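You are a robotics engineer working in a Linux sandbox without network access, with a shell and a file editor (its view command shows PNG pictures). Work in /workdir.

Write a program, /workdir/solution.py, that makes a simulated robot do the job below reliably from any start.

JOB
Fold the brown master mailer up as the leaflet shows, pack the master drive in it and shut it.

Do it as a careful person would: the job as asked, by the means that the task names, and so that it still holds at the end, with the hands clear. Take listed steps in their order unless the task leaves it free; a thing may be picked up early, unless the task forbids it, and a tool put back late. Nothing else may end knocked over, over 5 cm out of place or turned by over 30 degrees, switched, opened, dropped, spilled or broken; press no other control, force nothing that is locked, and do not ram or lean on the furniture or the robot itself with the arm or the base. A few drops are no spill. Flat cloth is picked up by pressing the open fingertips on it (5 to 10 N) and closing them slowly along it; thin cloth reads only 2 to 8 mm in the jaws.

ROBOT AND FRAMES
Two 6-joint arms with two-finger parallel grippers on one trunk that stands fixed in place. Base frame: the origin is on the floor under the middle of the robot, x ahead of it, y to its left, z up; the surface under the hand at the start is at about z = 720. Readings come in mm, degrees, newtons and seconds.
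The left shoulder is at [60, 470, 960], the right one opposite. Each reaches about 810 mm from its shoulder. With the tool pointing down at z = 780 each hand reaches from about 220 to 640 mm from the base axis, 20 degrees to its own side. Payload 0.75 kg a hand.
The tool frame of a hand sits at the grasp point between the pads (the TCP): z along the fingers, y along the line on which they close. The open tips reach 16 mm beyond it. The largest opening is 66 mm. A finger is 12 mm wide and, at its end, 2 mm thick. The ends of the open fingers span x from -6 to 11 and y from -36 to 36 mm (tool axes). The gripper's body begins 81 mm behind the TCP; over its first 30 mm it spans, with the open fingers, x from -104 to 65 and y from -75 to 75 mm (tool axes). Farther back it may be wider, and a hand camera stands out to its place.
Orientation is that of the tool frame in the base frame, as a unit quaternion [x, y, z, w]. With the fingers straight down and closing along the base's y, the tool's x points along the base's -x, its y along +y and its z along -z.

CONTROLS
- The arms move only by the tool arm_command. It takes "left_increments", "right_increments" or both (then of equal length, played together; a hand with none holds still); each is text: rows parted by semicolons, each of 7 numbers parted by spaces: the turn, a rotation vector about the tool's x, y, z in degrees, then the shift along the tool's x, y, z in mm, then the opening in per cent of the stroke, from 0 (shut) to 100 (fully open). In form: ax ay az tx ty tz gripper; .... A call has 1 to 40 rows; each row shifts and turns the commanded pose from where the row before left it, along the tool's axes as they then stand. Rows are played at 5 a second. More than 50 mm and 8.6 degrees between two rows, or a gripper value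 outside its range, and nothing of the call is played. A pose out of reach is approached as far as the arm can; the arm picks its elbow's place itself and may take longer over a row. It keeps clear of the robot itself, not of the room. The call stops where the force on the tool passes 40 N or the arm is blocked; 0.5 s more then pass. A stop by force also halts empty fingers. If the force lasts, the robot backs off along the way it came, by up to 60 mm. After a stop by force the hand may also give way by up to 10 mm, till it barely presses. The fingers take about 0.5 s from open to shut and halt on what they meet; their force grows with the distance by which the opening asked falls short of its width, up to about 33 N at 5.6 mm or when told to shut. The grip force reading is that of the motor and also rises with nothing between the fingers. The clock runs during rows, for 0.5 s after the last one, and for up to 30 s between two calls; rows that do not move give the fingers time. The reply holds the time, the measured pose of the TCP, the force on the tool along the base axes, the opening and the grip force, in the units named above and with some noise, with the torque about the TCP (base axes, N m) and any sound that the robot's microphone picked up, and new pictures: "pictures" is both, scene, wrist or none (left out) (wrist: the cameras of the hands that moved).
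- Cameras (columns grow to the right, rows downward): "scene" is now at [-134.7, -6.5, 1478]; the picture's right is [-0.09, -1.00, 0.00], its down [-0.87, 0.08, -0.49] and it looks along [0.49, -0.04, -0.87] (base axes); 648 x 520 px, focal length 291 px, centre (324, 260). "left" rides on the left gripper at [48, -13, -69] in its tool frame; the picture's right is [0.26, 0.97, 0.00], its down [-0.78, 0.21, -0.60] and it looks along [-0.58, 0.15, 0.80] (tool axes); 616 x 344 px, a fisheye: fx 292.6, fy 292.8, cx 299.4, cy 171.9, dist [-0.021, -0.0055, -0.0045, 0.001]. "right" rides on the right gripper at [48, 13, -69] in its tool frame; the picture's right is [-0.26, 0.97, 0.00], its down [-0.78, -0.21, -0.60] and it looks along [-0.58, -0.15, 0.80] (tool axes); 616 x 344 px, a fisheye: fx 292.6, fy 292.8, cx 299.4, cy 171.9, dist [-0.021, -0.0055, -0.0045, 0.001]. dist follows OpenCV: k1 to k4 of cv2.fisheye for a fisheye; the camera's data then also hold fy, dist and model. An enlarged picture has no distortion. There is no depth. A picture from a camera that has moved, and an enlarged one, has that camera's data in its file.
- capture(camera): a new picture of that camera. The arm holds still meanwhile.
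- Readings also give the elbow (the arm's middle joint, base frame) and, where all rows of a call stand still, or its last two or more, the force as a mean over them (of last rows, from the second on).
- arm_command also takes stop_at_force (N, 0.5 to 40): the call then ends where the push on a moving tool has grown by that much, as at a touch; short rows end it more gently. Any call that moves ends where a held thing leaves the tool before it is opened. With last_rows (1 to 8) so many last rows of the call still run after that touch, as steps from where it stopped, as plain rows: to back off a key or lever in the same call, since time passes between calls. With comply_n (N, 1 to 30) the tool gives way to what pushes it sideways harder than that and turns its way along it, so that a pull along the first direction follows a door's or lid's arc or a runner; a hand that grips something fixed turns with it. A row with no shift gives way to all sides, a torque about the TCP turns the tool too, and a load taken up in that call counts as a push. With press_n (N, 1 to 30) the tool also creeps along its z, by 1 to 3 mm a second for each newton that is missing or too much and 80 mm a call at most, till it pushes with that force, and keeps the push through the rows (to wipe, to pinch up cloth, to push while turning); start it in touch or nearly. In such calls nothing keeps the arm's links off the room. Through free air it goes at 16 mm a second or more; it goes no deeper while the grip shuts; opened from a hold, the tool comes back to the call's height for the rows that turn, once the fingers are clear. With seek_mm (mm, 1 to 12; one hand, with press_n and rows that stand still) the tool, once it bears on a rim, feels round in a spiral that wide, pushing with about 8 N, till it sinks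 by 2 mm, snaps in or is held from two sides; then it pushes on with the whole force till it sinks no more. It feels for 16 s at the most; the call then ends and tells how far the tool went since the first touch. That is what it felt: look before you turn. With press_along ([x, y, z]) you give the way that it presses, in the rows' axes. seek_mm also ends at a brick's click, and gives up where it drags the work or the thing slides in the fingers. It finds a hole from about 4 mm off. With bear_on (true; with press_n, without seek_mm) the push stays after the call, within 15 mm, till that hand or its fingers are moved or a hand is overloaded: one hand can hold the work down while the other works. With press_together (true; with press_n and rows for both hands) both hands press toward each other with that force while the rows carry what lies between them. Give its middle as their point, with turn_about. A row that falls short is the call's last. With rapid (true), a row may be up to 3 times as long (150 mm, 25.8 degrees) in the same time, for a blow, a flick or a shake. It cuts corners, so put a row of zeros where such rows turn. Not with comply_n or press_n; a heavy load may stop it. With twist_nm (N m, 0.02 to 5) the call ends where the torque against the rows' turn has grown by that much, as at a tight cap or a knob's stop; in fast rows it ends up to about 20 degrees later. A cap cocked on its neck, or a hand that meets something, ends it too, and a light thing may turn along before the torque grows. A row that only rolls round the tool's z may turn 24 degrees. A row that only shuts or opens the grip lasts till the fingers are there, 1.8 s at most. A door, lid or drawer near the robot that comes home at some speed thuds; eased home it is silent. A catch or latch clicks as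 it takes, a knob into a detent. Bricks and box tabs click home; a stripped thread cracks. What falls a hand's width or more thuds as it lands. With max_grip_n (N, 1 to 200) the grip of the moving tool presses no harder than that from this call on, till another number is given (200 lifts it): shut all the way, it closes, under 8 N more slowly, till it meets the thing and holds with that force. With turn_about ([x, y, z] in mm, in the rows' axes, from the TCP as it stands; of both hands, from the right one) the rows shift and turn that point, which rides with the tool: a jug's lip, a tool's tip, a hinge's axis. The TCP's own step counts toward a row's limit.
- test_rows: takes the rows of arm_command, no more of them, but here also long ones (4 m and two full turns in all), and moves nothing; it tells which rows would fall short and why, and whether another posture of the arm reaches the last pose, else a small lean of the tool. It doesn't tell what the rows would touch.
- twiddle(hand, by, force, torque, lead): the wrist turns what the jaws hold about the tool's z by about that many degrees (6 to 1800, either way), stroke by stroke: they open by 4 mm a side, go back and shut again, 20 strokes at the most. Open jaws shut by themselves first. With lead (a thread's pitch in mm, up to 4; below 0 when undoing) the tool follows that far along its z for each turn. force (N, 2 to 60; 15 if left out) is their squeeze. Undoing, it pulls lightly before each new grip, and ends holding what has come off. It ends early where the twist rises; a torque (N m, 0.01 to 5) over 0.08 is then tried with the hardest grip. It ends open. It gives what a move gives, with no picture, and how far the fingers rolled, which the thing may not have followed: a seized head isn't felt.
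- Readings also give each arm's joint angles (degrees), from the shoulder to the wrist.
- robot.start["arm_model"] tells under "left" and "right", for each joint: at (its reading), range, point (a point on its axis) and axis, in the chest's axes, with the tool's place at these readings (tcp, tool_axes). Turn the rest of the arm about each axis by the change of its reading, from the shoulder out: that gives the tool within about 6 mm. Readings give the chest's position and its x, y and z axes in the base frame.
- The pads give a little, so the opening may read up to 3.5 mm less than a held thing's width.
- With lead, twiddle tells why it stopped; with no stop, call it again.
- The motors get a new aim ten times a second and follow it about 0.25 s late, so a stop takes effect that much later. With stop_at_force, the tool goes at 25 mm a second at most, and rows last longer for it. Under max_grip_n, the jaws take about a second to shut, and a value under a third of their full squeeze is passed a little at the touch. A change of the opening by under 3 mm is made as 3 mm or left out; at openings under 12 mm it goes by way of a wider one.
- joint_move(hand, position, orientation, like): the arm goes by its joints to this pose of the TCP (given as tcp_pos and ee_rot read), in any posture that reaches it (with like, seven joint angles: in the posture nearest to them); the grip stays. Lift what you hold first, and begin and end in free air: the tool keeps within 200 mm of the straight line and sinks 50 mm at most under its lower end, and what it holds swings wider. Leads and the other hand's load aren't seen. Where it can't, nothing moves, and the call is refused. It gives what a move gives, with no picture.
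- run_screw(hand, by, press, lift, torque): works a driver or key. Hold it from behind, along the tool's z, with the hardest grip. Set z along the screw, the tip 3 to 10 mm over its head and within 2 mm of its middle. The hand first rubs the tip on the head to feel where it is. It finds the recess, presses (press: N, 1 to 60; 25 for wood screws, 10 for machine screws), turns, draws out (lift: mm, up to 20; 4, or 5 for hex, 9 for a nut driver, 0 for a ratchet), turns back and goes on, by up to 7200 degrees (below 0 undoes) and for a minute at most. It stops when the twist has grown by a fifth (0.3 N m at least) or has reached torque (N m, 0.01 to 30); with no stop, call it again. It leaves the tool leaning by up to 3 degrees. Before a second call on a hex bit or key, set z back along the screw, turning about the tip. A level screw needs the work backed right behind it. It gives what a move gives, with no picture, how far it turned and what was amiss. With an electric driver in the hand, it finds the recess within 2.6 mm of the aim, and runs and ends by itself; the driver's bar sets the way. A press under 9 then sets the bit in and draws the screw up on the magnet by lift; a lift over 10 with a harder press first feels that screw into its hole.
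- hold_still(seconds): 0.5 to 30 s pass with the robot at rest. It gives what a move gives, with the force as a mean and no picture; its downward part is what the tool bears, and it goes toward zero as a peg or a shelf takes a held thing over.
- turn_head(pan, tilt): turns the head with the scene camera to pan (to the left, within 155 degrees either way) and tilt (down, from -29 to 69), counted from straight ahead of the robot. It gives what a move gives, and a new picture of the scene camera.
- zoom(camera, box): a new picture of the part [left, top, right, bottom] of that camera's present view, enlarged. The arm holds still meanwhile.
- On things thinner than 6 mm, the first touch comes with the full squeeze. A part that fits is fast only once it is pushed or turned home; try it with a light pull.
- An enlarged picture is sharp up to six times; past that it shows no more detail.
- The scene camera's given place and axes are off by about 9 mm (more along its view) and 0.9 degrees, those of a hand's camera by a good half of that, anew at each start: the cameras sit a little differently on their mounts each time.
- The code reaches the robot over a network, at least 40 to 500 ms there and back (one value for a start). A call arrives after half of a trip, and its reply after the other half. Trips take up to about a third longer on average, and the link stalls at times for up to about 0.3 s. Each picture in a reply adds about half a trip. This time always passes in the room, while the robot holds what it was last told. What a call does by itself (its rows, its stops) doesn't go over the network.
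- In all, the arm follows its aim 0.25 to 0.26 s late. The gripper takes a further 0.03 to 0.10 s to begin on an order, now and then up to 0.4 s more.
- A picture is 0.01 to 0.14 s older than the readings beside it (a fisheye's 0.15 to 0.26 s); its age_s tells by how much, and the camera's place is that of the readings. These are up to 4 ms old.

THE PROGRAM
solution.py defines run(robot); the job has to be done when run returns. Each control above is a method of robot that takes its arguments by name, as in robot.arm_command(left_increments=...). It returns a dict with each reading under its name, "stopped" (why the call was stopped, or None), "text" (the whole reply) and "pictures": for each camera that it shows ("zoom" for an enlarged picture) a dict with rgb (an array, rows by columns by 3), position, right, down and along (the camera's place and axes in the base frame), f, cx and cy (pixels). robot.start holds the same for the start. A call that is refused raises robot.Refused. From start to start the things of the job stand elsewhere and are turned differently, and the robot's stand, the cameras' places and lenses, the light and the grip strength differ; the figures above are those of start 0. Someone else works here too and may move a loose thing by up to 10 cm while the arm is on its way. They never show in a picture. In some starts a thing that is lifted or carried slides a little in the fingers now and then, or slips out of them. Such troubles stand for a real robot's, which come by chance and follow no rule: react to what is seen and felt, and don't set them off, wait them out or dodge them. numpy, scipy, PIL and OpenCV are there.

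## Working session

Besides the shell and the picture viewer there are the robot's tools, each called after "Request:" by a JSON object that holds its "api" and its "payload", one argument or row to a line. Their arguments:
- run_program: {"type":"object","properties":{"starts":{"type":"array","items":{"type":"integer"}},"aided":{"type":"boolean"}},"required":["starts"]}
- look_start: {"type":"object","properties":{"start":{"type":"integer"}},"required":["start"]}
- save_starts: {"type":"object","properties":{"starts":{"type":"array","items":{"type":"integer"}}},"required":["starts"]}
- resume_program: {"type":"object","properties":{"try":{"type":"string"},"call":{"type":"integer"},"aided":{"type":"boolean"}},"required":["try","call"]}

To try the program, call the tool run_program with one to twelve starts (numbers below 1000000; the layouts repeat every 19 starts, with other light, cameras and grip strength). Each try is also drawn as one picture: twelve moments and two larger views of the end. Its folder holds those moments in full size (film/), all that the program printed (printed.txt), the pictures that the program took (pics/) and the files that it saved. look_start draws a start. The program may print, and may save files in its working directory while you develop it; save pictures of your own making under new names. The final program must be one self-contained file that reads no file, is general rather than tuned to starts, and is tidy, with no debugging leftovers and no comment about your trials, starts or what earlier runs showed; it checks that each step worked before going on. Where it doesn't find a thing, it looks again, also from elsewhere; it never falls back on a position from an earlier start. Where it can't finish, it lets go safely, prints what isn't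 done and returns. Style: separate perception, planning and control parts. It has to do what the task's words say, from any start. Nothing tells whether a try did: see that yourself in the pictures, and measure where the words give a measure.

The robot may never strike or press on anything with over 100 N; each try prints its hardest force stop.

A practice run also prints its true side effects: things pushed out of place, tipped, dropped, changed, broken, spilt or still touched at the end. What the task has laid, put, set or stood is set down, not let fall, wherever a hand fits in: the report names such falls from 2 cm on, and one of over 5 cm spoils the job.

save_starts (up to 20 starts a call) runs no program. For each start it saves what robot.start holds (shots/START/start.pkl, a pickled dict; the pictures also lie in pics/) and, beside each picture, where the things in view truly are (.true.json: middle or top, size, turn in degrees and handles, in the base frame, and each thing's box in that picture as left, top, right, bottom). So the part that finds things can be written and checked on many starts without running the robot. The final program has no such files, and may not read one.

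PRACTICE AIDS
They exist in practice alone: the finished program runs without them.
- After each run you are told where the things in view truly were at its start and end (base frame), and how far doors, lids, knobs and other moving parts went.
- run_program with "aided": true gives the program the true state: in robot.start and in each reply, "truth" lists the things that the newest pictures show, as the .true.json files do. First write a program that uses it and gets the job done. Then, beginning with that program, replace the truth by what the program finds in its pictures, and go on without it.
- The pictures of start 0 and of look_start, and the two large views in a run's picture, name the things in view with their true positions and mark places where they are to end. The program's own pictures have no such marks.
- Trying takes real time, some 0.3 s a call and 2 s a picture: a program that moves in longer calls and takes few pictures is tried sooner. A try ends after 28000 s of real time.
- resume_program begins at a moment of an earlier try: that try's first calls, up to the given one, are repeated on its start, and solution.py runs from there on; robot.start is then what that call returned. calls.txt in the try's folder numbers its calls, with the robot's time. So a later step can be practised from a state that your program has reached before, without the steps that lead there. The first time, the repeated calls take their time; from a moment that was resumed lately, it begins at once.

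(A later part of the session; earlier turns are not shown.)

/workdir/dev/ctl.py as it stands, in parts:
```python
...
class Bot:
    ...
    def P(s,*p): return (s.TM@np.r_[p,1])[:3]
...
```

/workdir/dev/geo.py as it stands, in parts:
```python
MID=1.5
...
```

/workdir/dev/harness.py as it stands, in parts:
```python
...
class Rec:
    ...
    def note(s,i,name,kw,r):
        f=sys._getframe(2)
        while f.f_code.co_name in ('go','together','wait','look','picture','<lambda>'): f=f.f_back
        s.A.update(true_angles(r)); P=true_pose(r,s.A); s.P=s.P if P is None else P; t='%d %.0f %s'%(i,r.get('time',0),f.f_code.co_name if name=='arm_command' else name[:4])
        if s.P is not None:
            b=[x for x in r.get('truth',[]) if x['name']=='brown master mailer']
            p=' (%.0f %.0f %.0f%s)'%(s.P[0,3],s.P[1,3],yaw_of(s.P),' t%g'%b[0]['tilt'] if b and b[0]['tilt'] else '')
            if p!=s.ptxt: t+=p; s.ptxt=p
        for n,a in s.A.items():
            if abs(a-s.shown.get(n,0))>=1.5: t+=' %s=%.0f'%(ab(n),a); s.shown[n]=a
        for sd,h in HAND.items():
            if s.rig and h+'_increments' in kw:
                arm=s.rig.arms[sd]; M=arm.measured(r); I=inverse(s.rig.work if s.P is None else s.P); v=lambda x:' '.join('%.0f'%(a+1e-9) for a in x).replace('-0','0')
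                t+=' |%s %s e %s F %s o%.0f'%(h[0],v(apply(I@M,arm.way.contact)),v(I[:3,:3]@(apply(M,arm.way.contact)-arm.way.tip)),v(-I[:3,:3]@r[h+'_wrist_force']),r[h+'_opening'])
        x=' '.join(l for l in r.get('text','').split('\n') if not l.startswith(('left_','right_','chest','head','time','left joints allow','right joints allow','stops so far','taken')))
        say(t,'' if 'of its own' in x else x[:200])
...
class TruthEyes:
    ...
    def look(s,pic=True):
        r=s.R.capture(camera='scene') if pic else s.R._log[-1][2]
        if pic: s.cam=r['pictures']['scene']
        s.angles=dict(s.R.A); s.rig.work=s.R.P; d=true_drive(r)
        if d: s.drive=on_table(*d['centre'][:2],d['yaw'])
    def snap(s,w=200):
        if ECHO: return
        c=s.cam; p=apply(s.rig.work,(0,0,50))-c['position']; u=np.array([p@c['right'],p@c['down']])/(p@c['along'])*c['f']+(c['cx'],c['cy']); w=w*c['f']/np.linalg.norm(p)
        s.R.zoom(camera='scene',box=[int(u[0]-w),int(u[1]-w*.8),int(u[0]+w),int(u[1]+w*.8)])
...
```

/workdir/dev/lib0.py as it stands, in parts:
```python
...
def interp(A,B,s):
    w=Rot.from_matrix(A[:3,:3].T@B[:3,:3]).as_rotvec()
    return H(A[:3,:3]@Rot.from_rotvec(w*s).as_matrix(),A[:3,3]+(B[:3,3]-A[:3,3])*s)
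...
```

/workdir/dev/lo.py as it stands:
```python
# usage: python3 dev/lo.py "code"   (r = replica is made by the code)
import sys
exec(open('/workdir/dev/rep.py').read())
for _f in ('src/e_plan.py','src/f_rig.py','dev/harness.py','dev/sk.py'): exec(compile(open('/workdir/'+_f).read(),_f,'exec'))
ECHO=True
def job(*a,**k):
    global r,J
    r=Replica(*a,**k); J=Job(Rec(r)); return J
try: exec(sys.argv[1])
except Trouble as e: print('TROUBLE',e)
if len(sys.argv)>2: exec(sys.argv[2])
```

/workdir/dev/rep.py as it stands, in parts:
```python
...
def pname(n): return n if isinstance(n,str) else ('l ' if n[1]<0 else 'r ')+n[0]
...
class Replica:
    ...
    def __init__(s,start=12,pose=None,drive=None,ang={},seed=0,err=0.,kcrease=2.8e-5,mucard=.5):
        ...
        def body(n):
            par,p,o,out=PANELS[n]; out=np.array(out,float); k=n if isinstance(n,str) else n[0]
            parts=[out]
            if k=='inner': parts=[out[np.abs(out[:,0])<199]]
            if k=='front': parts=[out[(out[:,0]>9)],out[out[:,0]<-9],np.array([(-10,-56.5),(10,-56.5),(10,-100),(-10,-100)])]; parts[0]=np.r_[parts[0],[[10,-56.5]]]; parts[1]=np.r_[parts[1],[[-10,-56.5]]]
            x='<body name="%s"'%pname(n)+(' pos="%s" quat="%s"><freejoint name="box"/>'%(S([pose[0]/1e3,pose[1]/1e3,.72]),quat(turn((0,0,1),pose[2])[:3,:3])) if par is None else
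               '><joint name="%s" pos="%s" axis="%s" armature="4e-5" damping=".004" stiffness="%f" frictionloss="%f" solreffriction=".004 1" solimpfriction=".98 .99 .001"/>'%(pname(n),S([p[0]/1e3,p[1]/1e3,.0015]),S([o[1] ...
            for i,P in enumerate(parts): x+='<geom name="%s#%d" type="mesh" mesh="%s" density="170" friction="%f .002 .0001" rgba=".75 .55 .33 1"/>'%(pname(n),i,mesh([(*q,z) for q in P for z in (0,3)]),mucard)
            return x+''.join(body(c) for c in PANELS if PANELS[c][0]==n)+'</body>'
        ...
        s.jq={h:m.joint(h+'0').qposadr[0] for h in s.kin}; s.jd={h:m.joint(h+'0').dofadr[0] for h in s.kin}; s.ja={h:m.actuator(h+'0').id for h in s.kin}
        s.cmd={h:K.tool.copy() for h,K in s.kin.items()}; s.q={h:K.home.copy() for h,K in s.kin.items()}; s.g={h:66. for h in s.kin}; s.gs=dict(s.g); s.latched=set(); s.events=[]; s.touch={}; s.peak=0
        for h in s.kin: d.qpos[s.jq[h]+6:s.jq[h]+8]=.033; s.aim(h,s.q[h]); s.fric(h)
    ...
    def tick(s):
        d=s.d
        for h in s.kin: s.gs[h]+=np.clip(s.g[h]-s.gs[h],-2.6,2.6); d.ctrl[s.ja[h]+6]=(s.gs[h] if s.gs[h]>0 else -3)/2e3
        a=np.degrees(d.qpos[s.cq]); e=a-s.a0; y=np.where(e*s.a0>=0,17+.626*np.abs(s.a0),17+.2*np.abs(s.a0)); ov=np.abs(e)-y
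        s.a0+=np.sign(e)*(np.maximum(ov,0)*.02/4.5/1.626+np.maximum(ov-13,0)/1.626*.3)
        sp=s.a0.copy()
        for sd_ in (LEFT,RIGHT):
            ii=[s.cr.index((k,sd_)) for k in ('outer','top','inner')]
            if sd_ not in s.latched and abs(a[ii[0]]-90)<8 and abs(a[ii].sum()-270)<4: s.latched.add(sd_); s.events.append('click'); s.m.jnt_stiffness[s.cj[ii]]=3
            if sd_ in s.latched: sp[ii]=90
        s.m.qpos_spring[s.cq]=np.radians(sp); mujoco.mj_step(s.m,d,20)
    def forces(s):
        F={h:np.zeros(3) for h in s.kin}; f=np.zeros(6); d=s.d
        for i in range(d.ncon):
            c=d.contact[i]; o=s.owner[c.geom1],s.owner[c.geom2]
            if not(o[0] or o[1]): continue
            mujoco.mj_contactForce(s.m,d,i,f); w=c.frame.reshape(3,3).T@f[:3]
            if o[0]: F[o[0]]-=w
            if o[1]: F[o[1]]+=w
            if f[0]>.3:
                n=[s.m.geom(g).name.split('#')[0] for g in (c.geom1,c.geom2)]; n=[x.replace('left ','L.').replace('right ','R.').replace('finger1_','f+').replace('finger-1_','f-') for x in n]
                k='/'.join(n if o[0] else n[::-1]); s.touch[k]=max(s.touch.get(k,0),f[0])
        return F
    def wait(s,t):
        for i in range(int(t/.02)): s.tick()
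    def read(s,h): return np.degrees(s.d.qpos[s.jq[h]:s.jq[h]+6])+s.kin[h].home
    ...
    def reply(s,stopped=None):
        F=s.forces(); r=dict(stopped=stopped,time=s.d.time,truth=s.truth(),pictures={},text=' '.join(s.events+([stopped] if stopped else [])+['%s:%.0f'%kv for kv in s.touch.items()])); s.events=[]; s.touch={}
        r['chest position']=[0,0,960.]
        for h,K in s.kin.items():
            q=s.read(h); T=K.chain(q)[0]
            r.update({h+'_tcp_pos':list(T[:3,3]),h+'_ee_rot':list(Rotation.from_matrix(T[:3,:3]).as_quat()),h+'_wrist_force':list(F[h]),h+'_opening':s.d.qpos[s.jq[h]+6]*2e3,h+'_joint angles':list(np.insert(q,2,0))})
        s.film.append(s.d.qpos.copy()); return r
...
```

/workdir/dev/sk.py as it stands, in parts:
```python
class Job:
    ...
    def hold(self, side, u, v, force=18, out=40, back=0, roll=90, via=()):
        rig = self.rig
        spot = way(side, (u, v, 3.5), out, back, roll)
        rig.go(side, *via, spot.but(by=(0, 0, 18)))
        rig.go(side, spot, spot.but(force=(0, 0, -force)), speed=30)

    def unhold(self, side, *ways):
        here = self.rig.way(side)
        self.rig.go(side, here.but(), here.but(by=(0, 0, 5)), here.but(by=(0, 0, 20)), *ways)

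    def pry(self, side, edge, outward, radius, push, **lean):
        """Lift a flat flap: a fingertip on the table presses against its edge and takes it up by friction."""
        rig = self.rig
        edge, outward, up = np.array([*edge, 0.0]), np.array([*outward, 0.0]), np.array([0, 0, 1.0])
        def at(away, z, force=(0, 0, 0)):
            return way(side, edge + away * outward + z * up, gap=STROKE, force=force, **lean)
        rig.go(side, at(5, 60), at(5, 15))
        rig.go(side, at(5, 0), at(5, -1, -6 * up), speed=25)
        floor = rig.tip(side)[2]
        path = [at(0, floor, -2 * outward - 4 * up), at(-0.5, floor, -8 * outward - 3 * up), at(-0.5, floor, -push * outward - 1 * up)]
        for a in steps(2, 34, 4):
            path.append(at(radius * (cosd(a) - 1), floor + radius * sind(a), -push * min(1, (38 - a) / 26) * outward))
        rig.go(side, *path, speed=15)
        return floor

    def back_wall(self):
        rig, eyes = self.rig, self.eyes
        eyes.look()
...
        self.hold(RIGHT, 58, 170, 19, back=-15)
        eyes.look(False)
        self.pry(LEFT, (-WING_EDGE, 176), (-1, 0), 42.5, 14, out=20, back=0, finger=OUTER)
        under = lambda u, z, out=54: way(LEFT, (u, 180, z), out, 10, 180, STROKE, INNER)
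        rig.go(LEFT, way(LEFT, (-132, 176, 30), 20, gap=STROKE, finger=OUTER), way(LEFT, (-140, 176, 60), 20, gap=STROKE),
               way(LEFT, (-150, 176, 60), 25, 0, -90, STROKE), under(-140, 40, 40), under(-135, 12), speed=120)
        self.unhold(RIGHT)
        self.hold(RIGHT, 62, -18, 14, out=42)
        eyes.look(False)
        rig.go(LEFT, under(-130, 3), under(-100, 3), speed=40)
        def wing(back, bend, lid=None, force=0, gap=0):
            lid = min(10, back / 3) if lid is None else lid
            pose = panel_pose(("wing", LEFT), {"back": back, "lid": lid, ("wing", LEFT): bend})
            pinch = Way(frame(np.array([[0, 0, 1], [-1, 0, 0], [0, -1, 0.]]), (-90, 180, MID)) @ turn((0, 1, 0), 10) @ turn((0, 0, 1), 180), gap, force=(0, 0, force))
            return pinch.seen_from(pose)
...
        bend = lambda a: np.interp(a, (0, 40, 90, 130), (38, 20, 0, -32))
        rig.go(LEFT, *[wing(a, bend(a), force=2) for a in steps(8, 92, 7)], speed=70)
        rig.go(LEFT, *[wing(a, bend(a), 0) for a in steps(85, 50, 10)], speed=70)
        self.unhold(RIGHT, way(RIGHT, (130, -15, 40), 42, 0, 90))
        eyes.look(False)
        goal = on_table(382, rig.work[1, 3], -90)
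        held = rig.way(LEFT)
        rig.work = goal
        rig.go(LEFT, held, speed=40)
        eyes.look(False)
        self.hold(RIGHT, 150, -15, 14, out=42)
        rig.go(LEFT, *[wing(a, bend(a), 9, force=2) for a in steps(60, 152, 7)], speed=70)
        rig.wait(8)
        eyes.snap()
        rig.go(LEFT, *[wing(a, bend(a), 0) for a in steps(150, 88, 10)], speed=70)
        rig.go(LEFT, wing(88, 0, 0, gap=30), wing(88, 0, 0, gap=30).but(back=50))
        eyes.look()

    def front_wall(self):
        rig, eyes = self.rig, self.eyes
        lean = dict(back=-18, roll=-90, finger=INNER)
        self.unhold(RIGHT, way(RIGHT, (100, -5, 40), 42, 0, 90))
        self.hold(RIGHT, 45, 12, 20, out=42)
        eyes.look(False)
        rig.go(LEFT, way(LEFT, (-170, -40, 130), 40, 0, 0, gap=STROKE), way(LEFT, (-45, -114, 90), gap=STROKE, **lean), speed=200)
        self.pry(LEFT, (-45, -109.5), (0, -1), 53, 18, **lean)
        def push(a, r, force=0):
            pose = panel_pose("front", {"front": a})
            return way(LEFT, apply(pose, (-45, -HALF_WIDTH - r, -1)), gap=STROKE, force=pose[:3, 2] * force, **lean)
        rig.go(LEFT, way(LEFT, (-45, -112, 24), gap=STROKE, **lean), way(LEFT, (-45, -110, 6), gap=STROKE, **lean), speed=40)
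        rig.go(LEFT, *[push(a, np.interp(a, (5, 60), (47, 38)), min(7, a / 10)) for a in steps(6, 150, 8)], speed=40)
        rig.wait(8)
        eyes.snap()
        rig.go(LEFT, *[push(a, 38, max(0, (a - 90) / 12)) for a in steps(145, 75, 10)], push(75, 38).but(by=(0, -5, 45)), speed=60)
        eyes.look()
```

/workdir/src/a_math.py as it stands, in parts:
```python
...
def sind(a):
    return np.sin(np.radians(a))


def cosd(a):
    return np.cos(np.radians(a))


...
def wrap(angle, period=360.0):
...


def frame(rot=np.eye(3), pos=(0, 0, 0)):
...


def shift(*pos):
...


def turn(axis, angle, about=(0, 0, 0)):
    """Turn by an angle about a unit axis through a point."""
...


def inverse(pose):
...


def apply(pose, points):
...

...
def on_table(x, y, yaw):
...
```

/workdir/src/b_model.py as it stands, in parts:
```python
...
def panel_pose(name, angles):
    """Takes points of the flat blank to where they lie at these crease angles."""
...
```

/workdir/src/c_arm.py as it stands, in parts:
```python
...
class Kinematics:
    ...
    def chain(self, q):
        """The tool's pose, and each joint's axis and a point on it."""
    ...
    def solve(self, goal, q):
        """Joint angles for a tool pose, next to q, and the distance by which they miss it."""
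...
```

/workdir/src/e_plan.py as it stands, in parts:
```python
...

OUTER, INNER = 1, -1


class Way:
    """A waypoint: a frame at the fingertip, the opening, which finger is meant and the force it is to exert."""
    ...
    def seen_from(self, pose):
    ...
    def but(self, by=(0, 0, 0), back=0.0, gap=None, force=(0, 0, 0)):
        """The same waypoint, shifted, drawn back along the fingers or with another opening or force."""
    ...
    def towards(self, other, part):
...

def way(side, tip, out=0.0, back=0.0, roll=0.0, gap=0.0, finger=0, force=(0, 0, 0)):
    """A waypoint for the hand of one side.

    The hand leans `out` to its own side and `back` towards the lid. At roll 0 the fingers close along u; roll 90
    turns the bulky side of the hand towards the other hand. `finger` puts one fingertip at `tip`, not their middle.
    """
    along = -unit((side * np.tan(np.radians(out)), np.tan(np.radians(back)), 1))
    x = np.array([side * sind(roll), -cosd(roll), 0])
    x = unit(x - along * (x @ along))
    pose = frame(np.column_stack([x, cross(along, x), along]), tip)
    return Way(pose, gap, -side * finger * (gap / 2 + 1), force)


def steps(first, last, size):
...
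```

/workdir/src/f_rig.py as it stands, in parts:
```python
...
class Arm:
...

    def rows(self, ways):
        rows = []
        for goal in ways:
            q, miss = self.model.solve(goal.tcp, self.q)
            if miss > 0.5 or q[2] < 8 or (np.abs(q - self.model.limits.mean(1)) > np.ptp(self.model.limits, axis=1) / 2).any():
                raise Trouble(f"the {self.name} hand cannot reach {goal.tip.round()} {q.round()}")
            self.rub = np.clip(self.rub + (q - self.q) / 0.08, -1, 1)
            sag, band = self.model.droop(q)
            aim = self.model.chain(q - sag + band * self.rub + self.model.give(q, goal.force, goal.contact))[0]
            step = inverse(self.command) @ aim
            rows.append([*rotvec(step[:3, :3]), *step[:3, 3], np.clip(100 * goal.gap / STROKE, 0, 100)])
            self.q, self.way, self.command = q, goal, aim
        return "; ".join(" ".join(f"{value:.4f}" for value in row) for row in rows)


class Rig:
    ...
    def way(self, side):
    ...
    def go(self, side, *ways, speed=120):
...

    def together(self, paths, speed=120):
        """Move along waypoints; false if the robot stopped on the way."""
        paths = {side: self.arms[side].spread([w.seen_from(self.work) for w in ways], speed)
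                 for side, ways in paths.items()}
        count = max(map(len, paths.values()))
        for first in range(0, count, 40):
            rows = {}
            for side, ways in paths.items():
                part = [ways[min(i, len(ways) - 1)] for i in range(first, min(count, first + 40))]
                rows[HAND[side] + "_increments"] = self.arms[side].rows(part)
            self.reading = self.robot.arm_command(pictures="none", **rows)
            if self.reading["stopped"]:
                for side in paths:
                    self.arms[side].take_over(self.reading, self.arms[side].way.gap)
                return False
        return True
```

```bash
cd /workdir && python3 - <<'EOF'
s=open('src/f_rig.py').read()
s=s.replace('''    def rows(self, ways):''','''    def joints_for(self, goal, q):
        q, miss = self.model.solve(goal.tcp, q)
        low, high = self.model.limits.T
        return q, miss < 0.5 and q[2] > 8 and (q > low + 2).all() and (q < high - 2).all()

    def swing(self, goal):
        """Waypoints of a move by the joints, for big turns of the wrist."""
        for roll in (0, 120, -120):
            q = self.joints_for(goal, (40, 35, 85, 20, 65, roll))[0]
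            q, fits = self.joints_for(goal, np.r_[q[:5], wrap(q[5])])
            if fits and q[4] > 0:
                break
        ways = []
        for part in steps(0, 1, 6 / max(6, np.abs(q - self.q).max()))[1:]:
            between = self.way.but().towards(goal, part)
            between.pose = self.model.chain(self.q + (q - self.q) * part)[0] @ shift(*between.contact)
            ways.append(between)
        return ways

    def rows(self, ways):''')
s=s.replace('''            q, miss = self.model.solve(goal.tcp, self.q)
            if miss > 0.5 or q[2] < 8 or (np.abs(q - self.model.limits.mean(1)) > np.ptp(self.model.limits, axis=1) / 2).any():
''','''            q, fits = self.joints_for(goal, self.q)
            if not fits:
''')
s=s.replace('''    def together(self, paths''','''    def swing(self, goals):
        """Move by the joints, through free air."""
        return self.together({side: [w.seen_from(inverse(self.work)) for w in
                                     self.arms[side].swing(goal.seen_from(self.work))]
                              for side, goal in goals.items()}, 200)

    def together(self, paths''')
open('src/f_rig.py','w').write(s)
s=open('dev/harness.py').read()
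s=s.replace("('go','together',","('go','swing','together',")
open('dev/harness.py','w').write(s)
s=open('dev/sk.py').read()
a=s.index("        path = [at(0, floor"); b=s.index("    def back_wall")
s=s[:a]+'''        path = [at(0, floor, -2 * outward - 4 * up), at(-0.5, floor, -8 * outward - 3 * up), at(-0.5, floor, -push * outward - up)]
        for a in steps(2, top, 4):
            r = radius - np.interp(a, (28, 60), (0, 10))
            along, across = outward * cosd(a) + up * sind(a), up * cosd(a) - outward * sind(a)
            force = -np.interp(a, (10, 36, 60), (push, 6, 3)) * along + np.interp(a, (0, 40), (0, 130 / radius)) * across
            path.append(at(r * cosd(a) - radius, floor + r * sind(a), force))
        rig.go(side, *path, speed=18)
        return floor

'''+s[b:]
s=s.replace("radius, push, **lean","radius, push, top=54, **lean")
s=s.replace("rig.together({LEFT: [way(LEFT, (-125, 176, 120), 20, -10, gap=STROKE, finger=OUTER)], RIGHT: [way(RIGHT, (58, 170, 100), 40, -15, 90)]}, 200)","rig.swing({LEFT: way(LEFT, (-125, 176, 100), 20, -10, gap=STROKE, finger=OUTER), RIGHT: way(RIGHT, (58, 170, 100), 40, -15, 90)})")
s=s.replace("lean = dict(back=-18, roll=-90, finger=INNER)","lean = dict(out=8, back=-18, roll=90, finger=OUTER)")
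s=s.replace("self.hold(RIGHT, 45, 12, 20, out=42)","self.hold(RIGHT, 55, 12, 20, out=42)")
s=s.replace("rig.go(LEFT, way(LEFT, (-170, -40, 130), 40, 0, 0, gap=STROKE), way(LEFT, (-45, -114, 90), gap=STROKE, **lean), speed=200)","rig.swing({LEFT: way(LEFT, (-150, -70, 130), gap=STROKE, **lean)})")
s=s.replace("""        rig.go(LEFT, way(LEFT, (-45, -112, 24), gap=STROKE, **lean), way(LEFT, (-45, -110, 6), gap=STROKE, **lean), speed=40)
""","").replace("[push(a, np.interp(a, (5, 60), (47, 38)), min(7, a / 10)) for a in steps(6, 150, 8)]","[push(a, np.interp(a, (54, 80), (44, 38)), 6) for a in steps(56, 150, 8)]")
s=s.replace("way(LEFT, (-132, 176, 30), 20, gap=STROKE, finger=OUTER), way(LEFT, (-140","way(LEFT, (-130, 176, 25), 20, gap=STROKE, finger=OUTER), way(LEFT, (-140")
open('dev/sk.py','w').write(s)
s=open('dev/rep.py').read()
s=s.replace('solimpfriction=".98 .99 .001"/>\'%(pname(n)','solimpfriction=".999 .9999 .001"/>\'%(pname(n)').replace("np.maximum(ov-13,0)","np.maximum(ov-9,0)")
open('dev/rep.py','w').write(s)
EOF
time python3 dev/lo.py "job(12); J.back_wall(); J.front_wall()" "r.sheet([k for k in [7,13,14,19,20,28,31,32,len(r.film)-1] if k<len(r.film)])"
```

```text
1 0 capt (315 104 -88) 
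2 5 back_wall |l -125 177 101 e 0 1 1 F 0 0 0 o66 |r 58 171 102 e 0 1 2 F 0 0 0 o-1 
3 7 hold |r 58 171 24 e 0 1 2 F 0 0 0 o-1 
4 10 hold |r 58 171 7 e -1 1 4 F -1 1 -20 o-1 R.f+0/lid:20
5 11 pry |l -125 174 15 e -1 -2 0 F 0 0 0 o66 R.f+0/lid:21
6 13 pry |l -125 176 0 e 0 0 1 F 3 4 -13 o66 R.f+0/lid:21 L.f+0/table:13
7 18 pry (316 105 -88) lw=43 |l -109 176 30 e -10 2 2 F 11 4 -7 o66 L.f+0/table:13 R.f+0/lid:25 L.f+0/l wing:14
8 26 back_wall lw=17 |l -136 178 14 e 0 1 2 F 0 0 0 o66 R.f+0/lid:23 L.f+0/l wing:12
9 28 unhold (316 105 -89) |r 57 171 26 e 0 2 3 F 0 0 0 o-1 R.f+0/lid:22
10 30 hold |r 62 -19 23 e -1 0 2 F 0 0 0 o-1 
11 33 hold (317 105 -89) |r 61 -19 8 e -2 0 4 F -2 1 -17 o-1 R.f+0/base:9 R.f-0/base:8
12 35 back_wall lw=20 |l -103 181 4 e -2 2 1 F 1 0 0 o66 R.f+0/base:10 R.f-0/base:9 L.f-0/l wing:2 L.f-1/l wing:1
13 37 back_wall (318 105 -89) B=5 lw=38 |l -90 178 24 e -1 1 2 F 0 0 -1 o3 R.f+0/base:9 R.f-0/base:9 L.f-1/l wing:8 L.f+0/l wing:9 L.f+1/l wing:8 L.f-0/l wing:9
14 43 back_wall (315 106 -88 t1) B=81 lid=21 lw=-1 rw=-9 |l -92 49 124 e -4 6 1 F 3 -3 0 o3 R.f+0/base:10 R.f-0/base:10 L.f+0/l wing:9 L.f+1/l wing:10 L.f-0/l wing:11 L.f-1/l wing:9 R.rail/r wing:1
15 46 back_wall (317 106 -89 t1) B=46 lid=4 lw=16 |l -92 135 98 e -3 2 -1 F 1 0 1 o3 R.f+0/base:12 R.f-0/base:11 L.f+0/l wing:9 L.f+1/l wing:11 L.f-0/l wing:10 L.f-1/l wing:10 R.rail/r wing:0
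16 49 unhold (315 104 -89 t1) |r 129 -12 42 e 0 1 2 F 0 0 0 o-1 R.f+0/base:8 R.f-0/base:8 L.f+0/l wing:6 L.f+1/l wing:6 L.f-0/l wing:6 L.f-1/l wing:6
17 51 back_wall (378 104 -91 t2) B=42 lid=7 rw=-7 |l -93 137 100 e 0 0 1 F 0 0 0 o3 L.f+0/l wing:8 L.f+1/l wing:10 L.f-0/l wing:10 L.f-1/l wing:9
18 52 hold |r 150 -14 23 e 0 1 2 F 0 0 0 o-1 L.f+0/l wing:6 L.f+1/l wing:6 L.f-0/l wing:6 L.f-1/l wing:5
19 55 hold (378 105 -91 t1) |r 150 -14 7 e -1 2 4 F -1 1 -16 o-1 L.f+0/l wing:6 L.f+1/l wing:6 L.f-0/l wing:6 L.f-1/l wing:6 R.f-0/r inner:8 R.f+0/r inner:8
20 62 back_wall (373 105 -88) B=131 lid=40 lw=-31 |l -90 -46 61 e -2 -1 5 F 8 4 -12 o4 L.f+0/l wing:16 L.f+1/l wing:16 L.f-0/l wing:21 L.f-1/l wing:17 R.f+0/r inner:9 R.f-0/r inner:9
21 70 hold L.f+0/l wing:16 L.f+1/l wing:16 L.f-0/l wing:15 L.f-1/l wing:10 R.f+0/r inner:9 R.f-0/r inner:9
22 74 back_wall (371 104 -88 t2) B=73 lid=15 lw=-2 ro=2 |l -87 74 126 e -1 1 1 F 0 0 0 o3 L.f+0/l wing:16 L.f+1/l wing:16 L.f-0/l wing:18 L.f-1/l wing:17 R.f+0/r inner:10 R.f-0/r inner:9
23 75 back_wall (371 105 -88) ro=-0 |l -134 76 135 e 0 0 2 F 0 0 0 o30 L.f+0/l wing:6 L.f+1/l wing:5 L.f-0/l wing:6 L.f-1/l wing:6 R.f+0/r inner:10 R.f-0/r inner:9
24 75 capt R.f+0/r inner:9 R.f-0/r inner:9
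25 78 unhold |r 99 -5 42 e -1 0 2 F 0 0 0 o-1 R.f+0/r inner:9 R.f-0/r inner:9
26 79 hold (369 122 -83) rw=-5 |r 73 8 24 e 0 1 2 F 0 0 0 o-1 R.rail/r wing:1
27 82 hold (369 123 -82) |r 73 8 8 e -1 1 4 F -2 1 -22 o-1 R.f+0/base:11 R.f-0/base:11
28 90 front_wall (355 121 -73) lid=18 tuck=-7 lw=35 |l -157 -29 131 e 0 0 1 F 0 0 0 o66 R.f+0/base:18 R.f-0/base:14 L.f-0/l wing:11 R.d405/tuck:9 L.f-1/l wing:3 L.f-2/l wing:1
29 92 pry |l -110 -50 105 e -49 41 90 F 0 -1 -9 o66 force R.f+0/base:12 R.f-0/base:11 L.f-1/platform:53
30 92 pry |l -106 -48 103 e -44 42 104 F 0 -1 -10 o66 force L.f-1/platform:29 R.f+0/base:12 R.f-0/base:11
31 96 pry |l -80 -53 100 e -21 21 -21 F -1 -1 -8 o66 force L.f-1/platform:33 R.f+0/base:12 R.f-0/base:11
32 96 front_wall |l -76 -52 98 e -30 -49 75 F -1 -1 -8 o66 force L.f-1/platform:35 R.f+0/base:12 R.f-0/base:11
33 104 hold L.f-1/platform:6 R.f+0/base:12 R.f-0/base:11
34 105 front_wall |l -72 -44 89 e -17 7 7 F -1 0 -6 o66 force L.f-1/platform:43 R.f+0/base:12 R.f-0/base:11
35 105 capt L.f-1/platform:4 R.f+0/base:12 R.f-0/base:11
real	0m22.032s
user	0m21.558s
sys	0m0.147s
```

```bash
cd /workdir && python3 - <<'EOF'
s=open('dev/rep.py').read()
s=s.replace("k='/'.join(n if o[0] else n[::-1]);","n=[x[:-1] if x[2:4] in('f+','f-') else x for x in n]; k='/'.join(n if o[0] else n[::-1]);")
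s=s.replace("['%s:%.0f'%kv for kv in s.touch.items()])); s.events=[]; s.touch={}","['%s:%.0f'%kv for kv in s.touch.items() if kv[0] not in s.old or kv[1]>s.old[kv[0]]*1.4+2])); s.events=[]; s.old=s.touch; s.touch={}")
s=s.replace("s.touch={}; s.peak=0","s.touch={}; s.old={}; s.peak=0")
open('dev/rep.py','w').write(s)
s=open('dev/sk.py').read()
a=s.index("    def back_wall"); b=s.index("    def front_wall")
s=s[:a]+'''    def back_wall(self):
        rig, eyes = self.rig, self.eyes
        eyes.look()
        rig.swing({LEFT: way(LEFT, (-125, 176, 100), 20, -10, gap=STROKE, finger=OUTER), RIGHT: way(RIGHT, (58, 170, 100), 40, -15, 90)})
        self.hold(RIGHT, 58, 170, 19, back=-15)
        eyes.look(False)
        self.pry(LEFT, (-WING_EDGE, 176), (-1, 0), 42.5, 14, out=20, back=0, finger=OUTER)
        under = lambda u, z, out=54: way(LEFT, (u, P.v, z), out, 10, 180, STROKE, INNER)
        rig.go(LEFT, way(LEFT, (-130, 176, 25), 20, gap=STROKE, finger=OUTER), way(LEFT, (-140, 176, 60), 20, gap=STROKE),
               way(LEFT, (-150, 170, 60), 25, 0, -90, STROKE), under(-140, 40, 40), under(-130, 12), speed=120)
        self.unhold(RIGHT)
        self.hold(RIGHT, 62, -30, 16, out=42, back=-10)
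        eyes.look(False)
        rig.go(LEFT, under(-122, 3), under(-96, 3), speed=40)
        def wing(back, bend, lid=None, force=0, gap=0, twist=0):
            lid = min(10, back / 3) if lid is None else lid
            pose = panel_pose(("wing", LEFT), {"back": back, "lid": lid, ("wing", LEFT): bend})
            pinch = Way(frame(np.array([[0, 0, 1], [-1, 0, 0], [0, -1, 0.]]), (-88, P.v, MID)) @ turn((0, 1, 0), P.psi) @ turn((0, 0, 1), 180 + twist), gap, force=(0, 0, force))
            return pinch.seen_from(pose)
        rig.go(LEFT, *[rig.way(LEFT).towards(wing(4, 38, 3), s) for s in steps(.125, 1, .125)], wing(4, 38, 3), wing(4, 38, 3))
        bend = lambda a: np.interp(a, (0, 50, 90, 140), (38, 30, 0, -38))
        rig.go(LEFT, *[wing(a, bend(a), force=2) for a in steps(8, 85, 7)], *[wing(a, bend(a), 0) for a in steps(80, 50, 10)], speed=70)
        self.unhold(RIGHT)
        eyes.look(False)
        goal = on_table(384, rig.work[1, 3], -90)
        held, aside = rig.way(LEFT), rig.way(RIGHT)
        rig.work = goal
        rig.together({LEFT: [held], RIGHT: [aside]}, speed=40)
        eyes.look(False)
        self.hold(RIGHT, *P.hold, 24, out=42, back=P.hb, roll=P.roll)
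        rig.go(LEFT, *[wing(a, bend(a), P.lid, force=3.5, twist=P.twist) for a in steps(60, P.top, 7)], speed=70)
        rig.wait(8)
        eyes.snap()
        rig.go(LEFT, *[wing(a, bend(a), 0) for a in steps(P.top, 88, 10)], speed=70)
        rig.go(LEFT, wing(88, 0, 0, gap=40), wing(88, 0, 0, gap=40).but(back=50))
        eyes.look()

'''+s[b:]
s="class P: v=142; psi=18; twist=0; hold=(76,-90); hb=-10; roll=0; lid=8; top=155\n"+s
open('dev/sk.py','w').write(s)
EOF
time python3 dev/lo.py "job(12); J.back_wall()" "r.sheet([k for k in [7,12,13,14,19,20,len(r.film)-1] if k<len(r.film)])" | tail -n +11
```

```text
11 33 hold (317 105 -89) |r 61 -31 8 e -2 0 4 F -2 1 -18 o-1 R.f+/base:18
12 35 back_wall (318 105 -89) lw=21 |l -101 142 4 e -3 2 1 F 1 0 0 o66 L.f-/l wing:2
13 38 back_wall (319 104 -90) B=3 lid=2 lw=38 |l -92 137 18 e 0 2 3 F 0 1 -1 o3 L.f-/l wing:10 R.f-/base:1 L.f+/l wing:12
14 45 back_wall B=47 lw=31 rfe=2 ro=2 |l -93 104 70 e -2 1 -1 F 1 -1 2 o3 
15 47 unhold (317 101 -89 t2) B=44 lid=5 lw=29 |r 59 -30 25 e -1 0 2 F 0 0 0 o-1 
16 50 back_wall (382 100 -89 t2) B=40 lid=9 |l -92 109 72 e 1 0 2 F 0 0 0 o3 |r 57 -28 26 e 0 1 2 F 0 0 0 o-1 L.f+/l wing:15
17 53 hold (384 98 -89 t2) lw=27 |r 72 -92 23 e -1 0 2 F 0 0 0 o-1 
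18 56 hold (384 97 -89 t3) F=3 lw=29 |r 72 -93 4 e 0 0 1 F -1 0 -24 o-1 R.f-/front:24
19 63 back_wall (383 98 -88) F=-0 B=135 lid=31 lbe=-7 lw=-36 rbe=-7 |l -91 -6 55 e -4 14 15 F 12 4 -26 o3 L.f-/l wing:39
20 71 hold 
21 75 back_wall (381 99 -87 t3) F=3 B=78 lid=7 lw=0 |l -90 67 88 e -4 3 1 F 1 -1 1 o3 
22 77 back_wall (382 99 -87) F=-0 lw=-4 |l -134 65 104 e 0 1 2 F 0 0 0 o40 
23 77 capt 
real	0m17.393s
user	0m16.183s
sys	0m0.293s
```

```bash
cd /workdir && python3 - <<'EOF'
s=open('dev/rep.py').read()
s=s.replace("            if k=='front': parts","            if 'ear' in k: out[:,1]=np.sign(out[:,1])*np.maximum(np.abs(out[:,1]),62.5)\n            if k=='front': parts")
open('dev/rep.py','w').write(s)
s=open('dev/sk.py').read()
s=s.replace("way(RIGHT, (100, -5, 40), 42, 0, 90))\n        self.hold(RIGHT, 55, 12, 20, out=42)","way(RIGHT, (100, -40, 40), 42, -15, 0))\n        self.hold(RIGHT, 55, 12, 20, out=42, back=-18, roll=90)")
open('dev/sk.py','w').write(s)
EOF
time python3 dev/lo.py "job(12); J.back_wall(); J.front_wall()" "r.sheet([k for k in [7,13,19,22,27,28,31,32,len(r.film)-1] if k<len(r.film)])" | tail -n +18
```

```text
18 56 hold (385 97 -89 t3) F=3 lw=29 |r 72 -92 4 e 0 0 1 F -1 0 -24 o-1 R.f-/front:24
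19 63 back_wall (384 98 -88) F=-0 B=148 lid=14 lw=-36 rbe=-2 rw=-32 |l -92 -12 48 e -5 8 8 F 7 3 -17 o3 L.f+/l wing:16 L.f-/l wing:24 R.f+/r wing:11
20 71 hold B=150 rw=-36 
21 75 back_wall (384 96 -89 t3) F=3 B=83 lid=2 lw=2 rw=-18 |l -93 62 88 e -3 3 1 F 1 -1 0 o3 L.f+/l wing:17 L.f-/l wing:25 R.f+/r wing:19
22 77 back_wall (385 96 -89) F=-0 lw=-4 |l -138 59 104 e 0 1 2 F 0 0 0 o40 
23 77 capt 
24 80 unhold |r 100 -39 42 e 0 1 2 F 0 0 0 o-1 
25 84 hold |r 54 12 24 e -1 0 2 F 0 0 0 o-1 
26 87 hold (385 97 -89) |r 54 12 8 e -2 1 4 F -1 1 -22 o-1 R.f+/base:22
27 95 front_wall (386 97 -89) |l -150 -70 131 e 0 0 1 F 0 0 0 o66 
28 96 pry |l -77 -95 86 e -32 19 71 F -1 -1 -9 o66 force L.f-/platform:56
29 98 pry |l -67 -86 69 e -22 29 70 F 1 -1 -10 o66 force L.rail/platform:53
30 99 pry |l -65 -86 67 e -20 -3 -26 F 0 -1 -11 o66 force
31 100 front_wall |l -62 -86 67 e -17 -61 45 F 1 0 -11 o66 force
32 108 hold lw=-6 rw=-16 
33 109 front_wall |l -56 -85 67 e -11 -11 -15 F 0 -1 -11 o66 force L.rail/platform:46 L.f-/platform:3
34 109 capt 
real	0m20.324s
user	0m20.069s
sys	0m0.114s
```

View /workdir/pics/t.png

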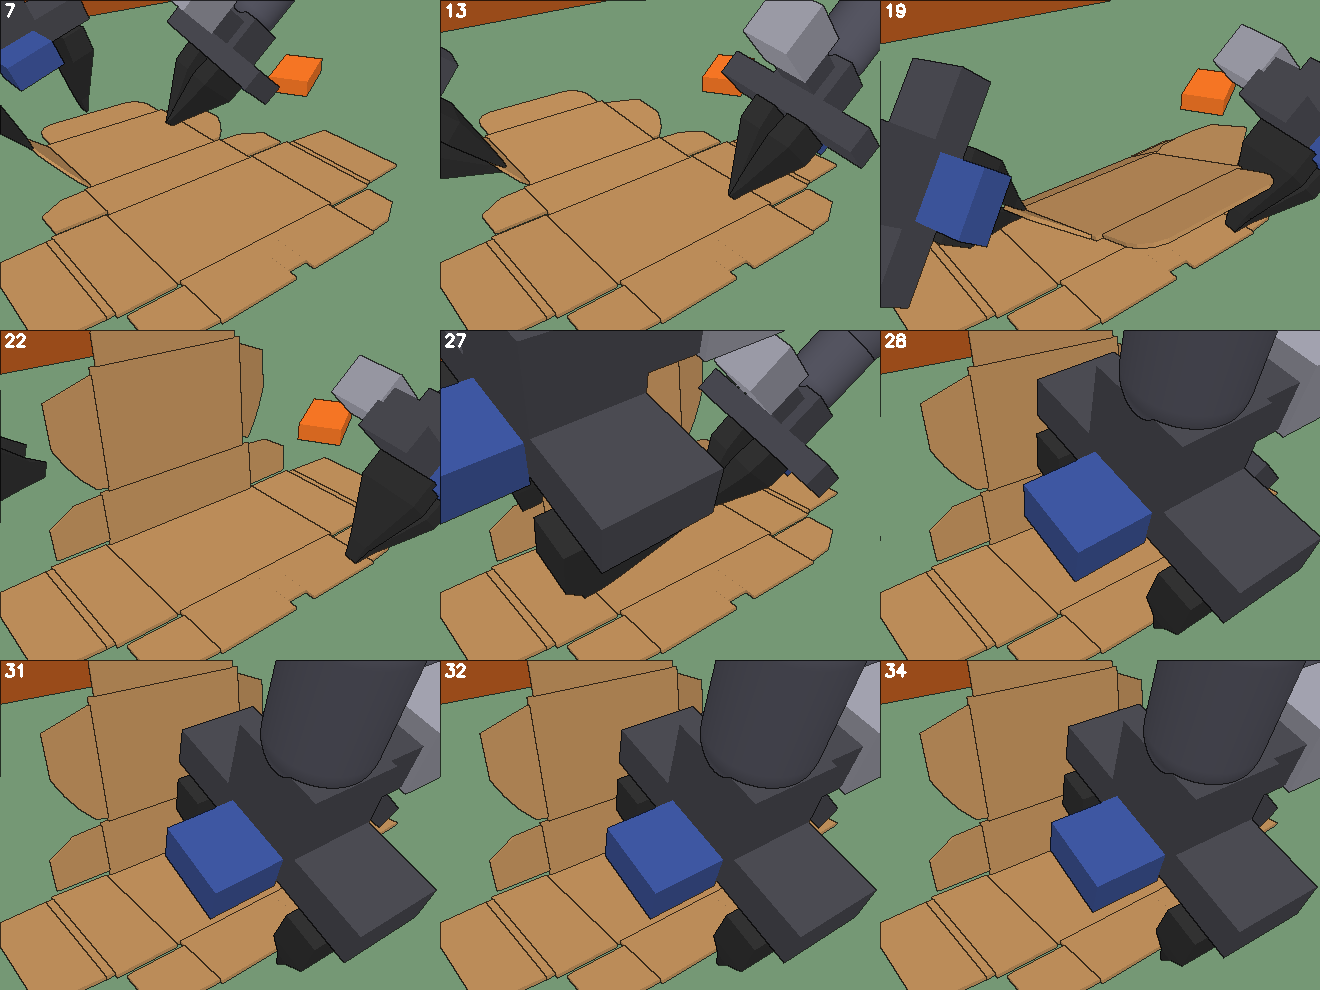

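```bash
cd /workdir && python3 - <<'EOF'
s=open('src/e_plan.py').read()
s=s.replace("OUTER, INNER = 1, -1\n\n\n","\n")
s=s.replace("finger=0, force","finger=(0, 0), force").replace("`finger` puts one fingertip at `tip`, not their middle.","`finger`, a direction, puts the fingertip\n    on that side at `tip`, not the middle between the two.")
s=s.replace("return Way(pose, gap, -side * finger * (gap / 2 + 1), force)","return Way(pose, gap, np.sign(pose[:2, 1] @ finger) * (gap / 2 + 1), force)")
open('src/e_plan.py','w').write(s)
s=open('dev/sk.py').read()
s=s.replace("roll=90, finger=OUTER)","roll=90, finger=(0, -1))").replace("finger=OUTER","finger=(-1, 0)").replace("STROKE, INNER","STROKE, (-1, 0)")
s=s.replace("hold=(76,-90); hb=-10","hold=(76,-97); hb=-16")
open('dev/sk.py','w').write(s)
EOF
time python3 dev/lo.py "job(12); J.back_wall(); J.front_wall()" "r.sheet([k for k in [19,22,28,31,32,len(r.film)-1] if k<len(r.film)],eye=(-380,60,260))" | tail -n +18
```

```text
18 56 hold (385 97 -89 t3) F=2 |r 72 -99 5 e -1 0 1 F 0 0 -24 o-1 R.f-/front:24
19 63 back_wall (384 98 -88) F=-0 B=154 lid=11 lw=-38 rbe=-3 |l -92 -15 44 e -4 4 4 F 5 1 -9 o3 
20 71 hold (383 98 -88) 
21 75 back_wall (384 95 -89 t3) F=2 B=84 lid=2 lw=2 |l -94 61 88 e -3 3 1 F 1 -1 0 o3 L.f+/l wing:13
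22 77 back_wall (385 95 -89) F=-0 lw=-5 |l -139 59 104 e 0 1 2 F 0 0 0 o40 
23 77 capt 
24 80 unhold |r 100 -39 42 e 0 1 2 F 0 0 0 o-1 
25 84 hold |r 54 13 24 e 0 1 2 F 0 0 0 o-1 
26 87 hold (385 96 -89) |r 54 13 8 e -1 1 4 F -1 1 -22 o-1 R.f+/base:22
27 94 front_wall |l -150 -70 131 e 0 0 1 F 0 0 0 o66 
28 96 pry |l -45 -115 16 e 0 0 1 F 0 0 0 o66 
29 98 pry (386 96 -89) |l -45 -115 1 e 0 0 2 F 6 4 -17 o66 L.f-/table:17
30 105 pry (400 94 -96) F=7 B=80 lw=-6 |l -39 -95 40 e -4 7 2 F 0 0 0 o66 L.f-/front:9 R.rail/r wing:1
31 109 front_wall (401 93 -96) |l -43 -38 36 e 0 8 13 F 18 16 -22 o66 R.f+/base:47 L.d405/R.d405:35
32 117 hold (402 92 -96) B=79 
33 120 front_wall |l -38 -95 84 e 0 0 1 F 0 0 0 o66 
34 120 capt 
real	0m20.814s
user	0m20.490s
sys	0m0.130s
```

```bash
cd /workdir && cat > /tmp/t1.py <<'EOF'
job(12)
def Q(side,w,x=384):
    a=J.rig.arms[side]; o=[]
    for y in (20,118):
        g=w.seen_from(on_table(x,y,-90)); q=a.joints_for(g,(40,35,85,20,65,0))[0]; q[5]=wrap(q[5]); o.append(q.round())
    return o
for out in (0,15,30):
  for back in (-18,-8):
    print(out,back,*Q(LEFT,way(LEFT,(-20,-110,0),out,back,-90,66,(0,-1))),*Q(LEFT,way(LEFT,(-20,-25,20),out,back,-90,66,(0,-1))))
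for roll in (-90,0,90,180):
  print('R hold',roll,*Q(RIGHT,way(RIGHT,(30,14,0),40,-15,roll)),'L hold',*Q(LEFT,way(LEFT,(-30,14,0),40,-15,roll)))
for s in (LEFT,RIGHT):
 for out,back in ((0,0),(0,-25),(30,0),(30,-25)):
  print('side',s,out,back,*Q(s,way(s,(s*85,0,30),out,back,0)))
EOF
python3 dev/lo.py "$(cat /tmp/t1.py)"
```

```text
0 -18 [ 67.  42.  91. -25.  42. 175.] [  61.   31.  115.  -34.   29. -180.] [ 58.  46.  79. -21.  47. 161.] [ 51.  34. 103. -25.  34. 161.]
0 -8 [ 63.  44.  87. -10.  46. 160.] [ 57.  33. 110. -12.  33. 157.] [ 55.  49.  72.  -8.  55. 149.] [ 47.  37.  96.  -9.  42. 144.]
15 -18 [ 64.  37. 104. -28.  20. 177.] [  57.   28.  125.  -53.    8. -165.] [ 54.  40.  93. -13.  26. 153.] [ 46.  30. 113. -10.  14. 143.]
15 -8 [ 60.  39. 100.   2.  24. 147.] [ 51.  30. 120.  14.  14. 127.] [ 51.  43.  86.   6.  34. 135.] [ 42.  33. 106.  14.  25. 119.]
30 -18 [ 60.  36. 114. 172.   3. -27.] [ 50.  29. 132. 158.  16. -22.] [ 50.  38. 102.  42.   9.  95.] [ 40.  30. 119.  98.  12.  30.]
30 -8 [ 55.  37. 110.  73.  11.  73.] [ 45.  31. 128. 109.  16.  27.] [46. 41. 97. 45. 21. 95.] [ 36.  33. 114.  66.  21.  64.]
R hold -90 [47. 47. 97. 98. 16. 39.] [55. 57. 73. 50. 15. 95.] L hold [ 44.  44. 105. 108.  19.  26.] [ 32.  39. 119. 113.  28.   9.]
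R hold 0 [ 47.  47.  96.  96.  16. -39.] [55. 57. 72. 48. 16. 16.] L hold [ 44.  44. 104. 105.  19. -52.] [ 32.  38. 118. 111.  27. -70.]
R hold 90 [  48.   47.   96.   96.   16. -138.] [ 55.  57.  72.  47.  15. -82.] L hold [  44.   43.  104.  106.   19. -152.] [  33.   38.  119.  112.   27. -170.]
R hold 180 [ 48.  47.  97.  99.  16. 139.] [  55.   57.   73.   49.   15. -164.] L hold [ 44.  44. 105. 108.  19. 125.] [ 33.  38. 120. 114.  27. 108.]
side -1 0 0 [48. 43. 83.  0. 54. 48.] [ 39.  33. 103.   0.  44.  39.]
side -1 0 -25 [ 57.  37. 100. -38.  35.  87.] [ 49.  28. 119. -50.  24.  93.]
side -1 30 0 [ 38.  36. 104.  51.  30.  -5.] [ 26.  30. 117.  58.  32. -24.]
side -1 30 -25 [  47.   32.  118.  158.    7. -105.] [  34.   26.  132.  143.   17. -101.]
side 1 0 0 [51. 48. 73.  0. 60. 51.] [57. 70. 27.  0. 83. 57.]
side 1 0 -25 [ 60.  41.  90. -34.  41.  84.] [ 65.  57.  58. -27.  57.  78.]
side 1 30 0 [42. 39. 97. 47. 31.  4.] [50. 50. 75. 33. 36. 26.]
side 1 30 -25 [ 51.  35. 110.  -1.  -2.  58.] [ 59.  45.  89. -24.  11.  86.]
```

```bash
cd /workdir && python3 - <<'EOF'
s=open('dev/sk.py').read()
a=s.index("    def front_wall")
s=s[:a]+'''    def front_wall(self):
        rig, eyes = self.rig, self.eyes
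        lean = dict(out=9, back=-12, roll=-88, finger=(0, -1))
        self.unhold(RIGHT, way(RIGHT, (100, -40, 40), 42, -15, 0))
        self.hold(RIGHT, 36, 14, 22, out=45, back=-4, roll=90)
        eyes.look(False)
        rig.swing({LEFT: way(LEFT, (-110, -90, 120), gap=STROKE, **lean)})
        self.pry(LEFT, (-24, -109.5), (0, -1), 53, 11, **lean)
        def push(a, r, force=0):
            pose = panel_pose("front", {"front": a})
            return way(LEFT, apply(pose, (-24, -HALF_WIDTH - r, -1)), gap=np.interp(a, (90, 150), (STROKE, 46)), force=pose[:3, 2] * force, **lean)
        rig.go(LEFT, *[push(a, np.interp(a, (54, 80), (44, 38)), 6) for a in steps(56, 150, 8)], speed=40)
        rig.wait(8)
        eyes.snap()
        rig.go(LEFT, *[push(a, 38, max(0, (a - 90) / 12)) for a in steps(145, 75, 10)], push(75, 38).but(by=(0, -5, 45)), speed=60)
        eyes.look()
'''
open('dev/sk.py','w').write(s)
EOF
time python3 dev/lo.py "job(12); J.back_wall(); J.front_wall()" "r.sheet([k for k in [19,22,28,31,32,len(r.film)-1] if k<len(r.film)],eye=(-380,60,260))" | tail -n +24
```

```text
24 80 unhold |r 100 -39 42 e 0 1 2 F 0 0 0 o-1 
25 84 hold (392 109 -82) |r 49 2 24 e -1 0 2 F 0 0 0 o-1 R.rail/r wing:0
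26 87 hold |r 49 2 8 e -1 1 4 F -1 2 -24 o-1 R.f+/base:17 R.f-/base:7
27 91 front_wall B=88 lid=6 lw=24 rw=-22 |l -110 -89 121 e 0 0 1 F 0 0 0 o66 R.rail/r wing:4 L.f-/l wing:5 R.d405/tuck:1
28 93 pry |l -25 -115 16 e -1 0 1 F 0 0 0 o66 
29 95 pry |l -24 -115 1 e 0 0 2 F 5 3 -17 o66 L.f+/table:23
30 102 pry (400 108 -85) F=12 B=86 |l -26 -84 37 e -5 7 0 F 0 0 0 o66 L.f+/front:10 R.rail/r wing:0
31 106 front_wall (400 109 -85) |l -30 -29 20 e -6 5 -2 F 0 0 0 o46 
32 114 hold 
33 117 front_wall rw=-21 |l -21 -82 84 e 0 0 1 F 0 0 0 o66 
34 117 capt 
real	0m21.184s
user	0m20.836s
sys	0m0.156s
```

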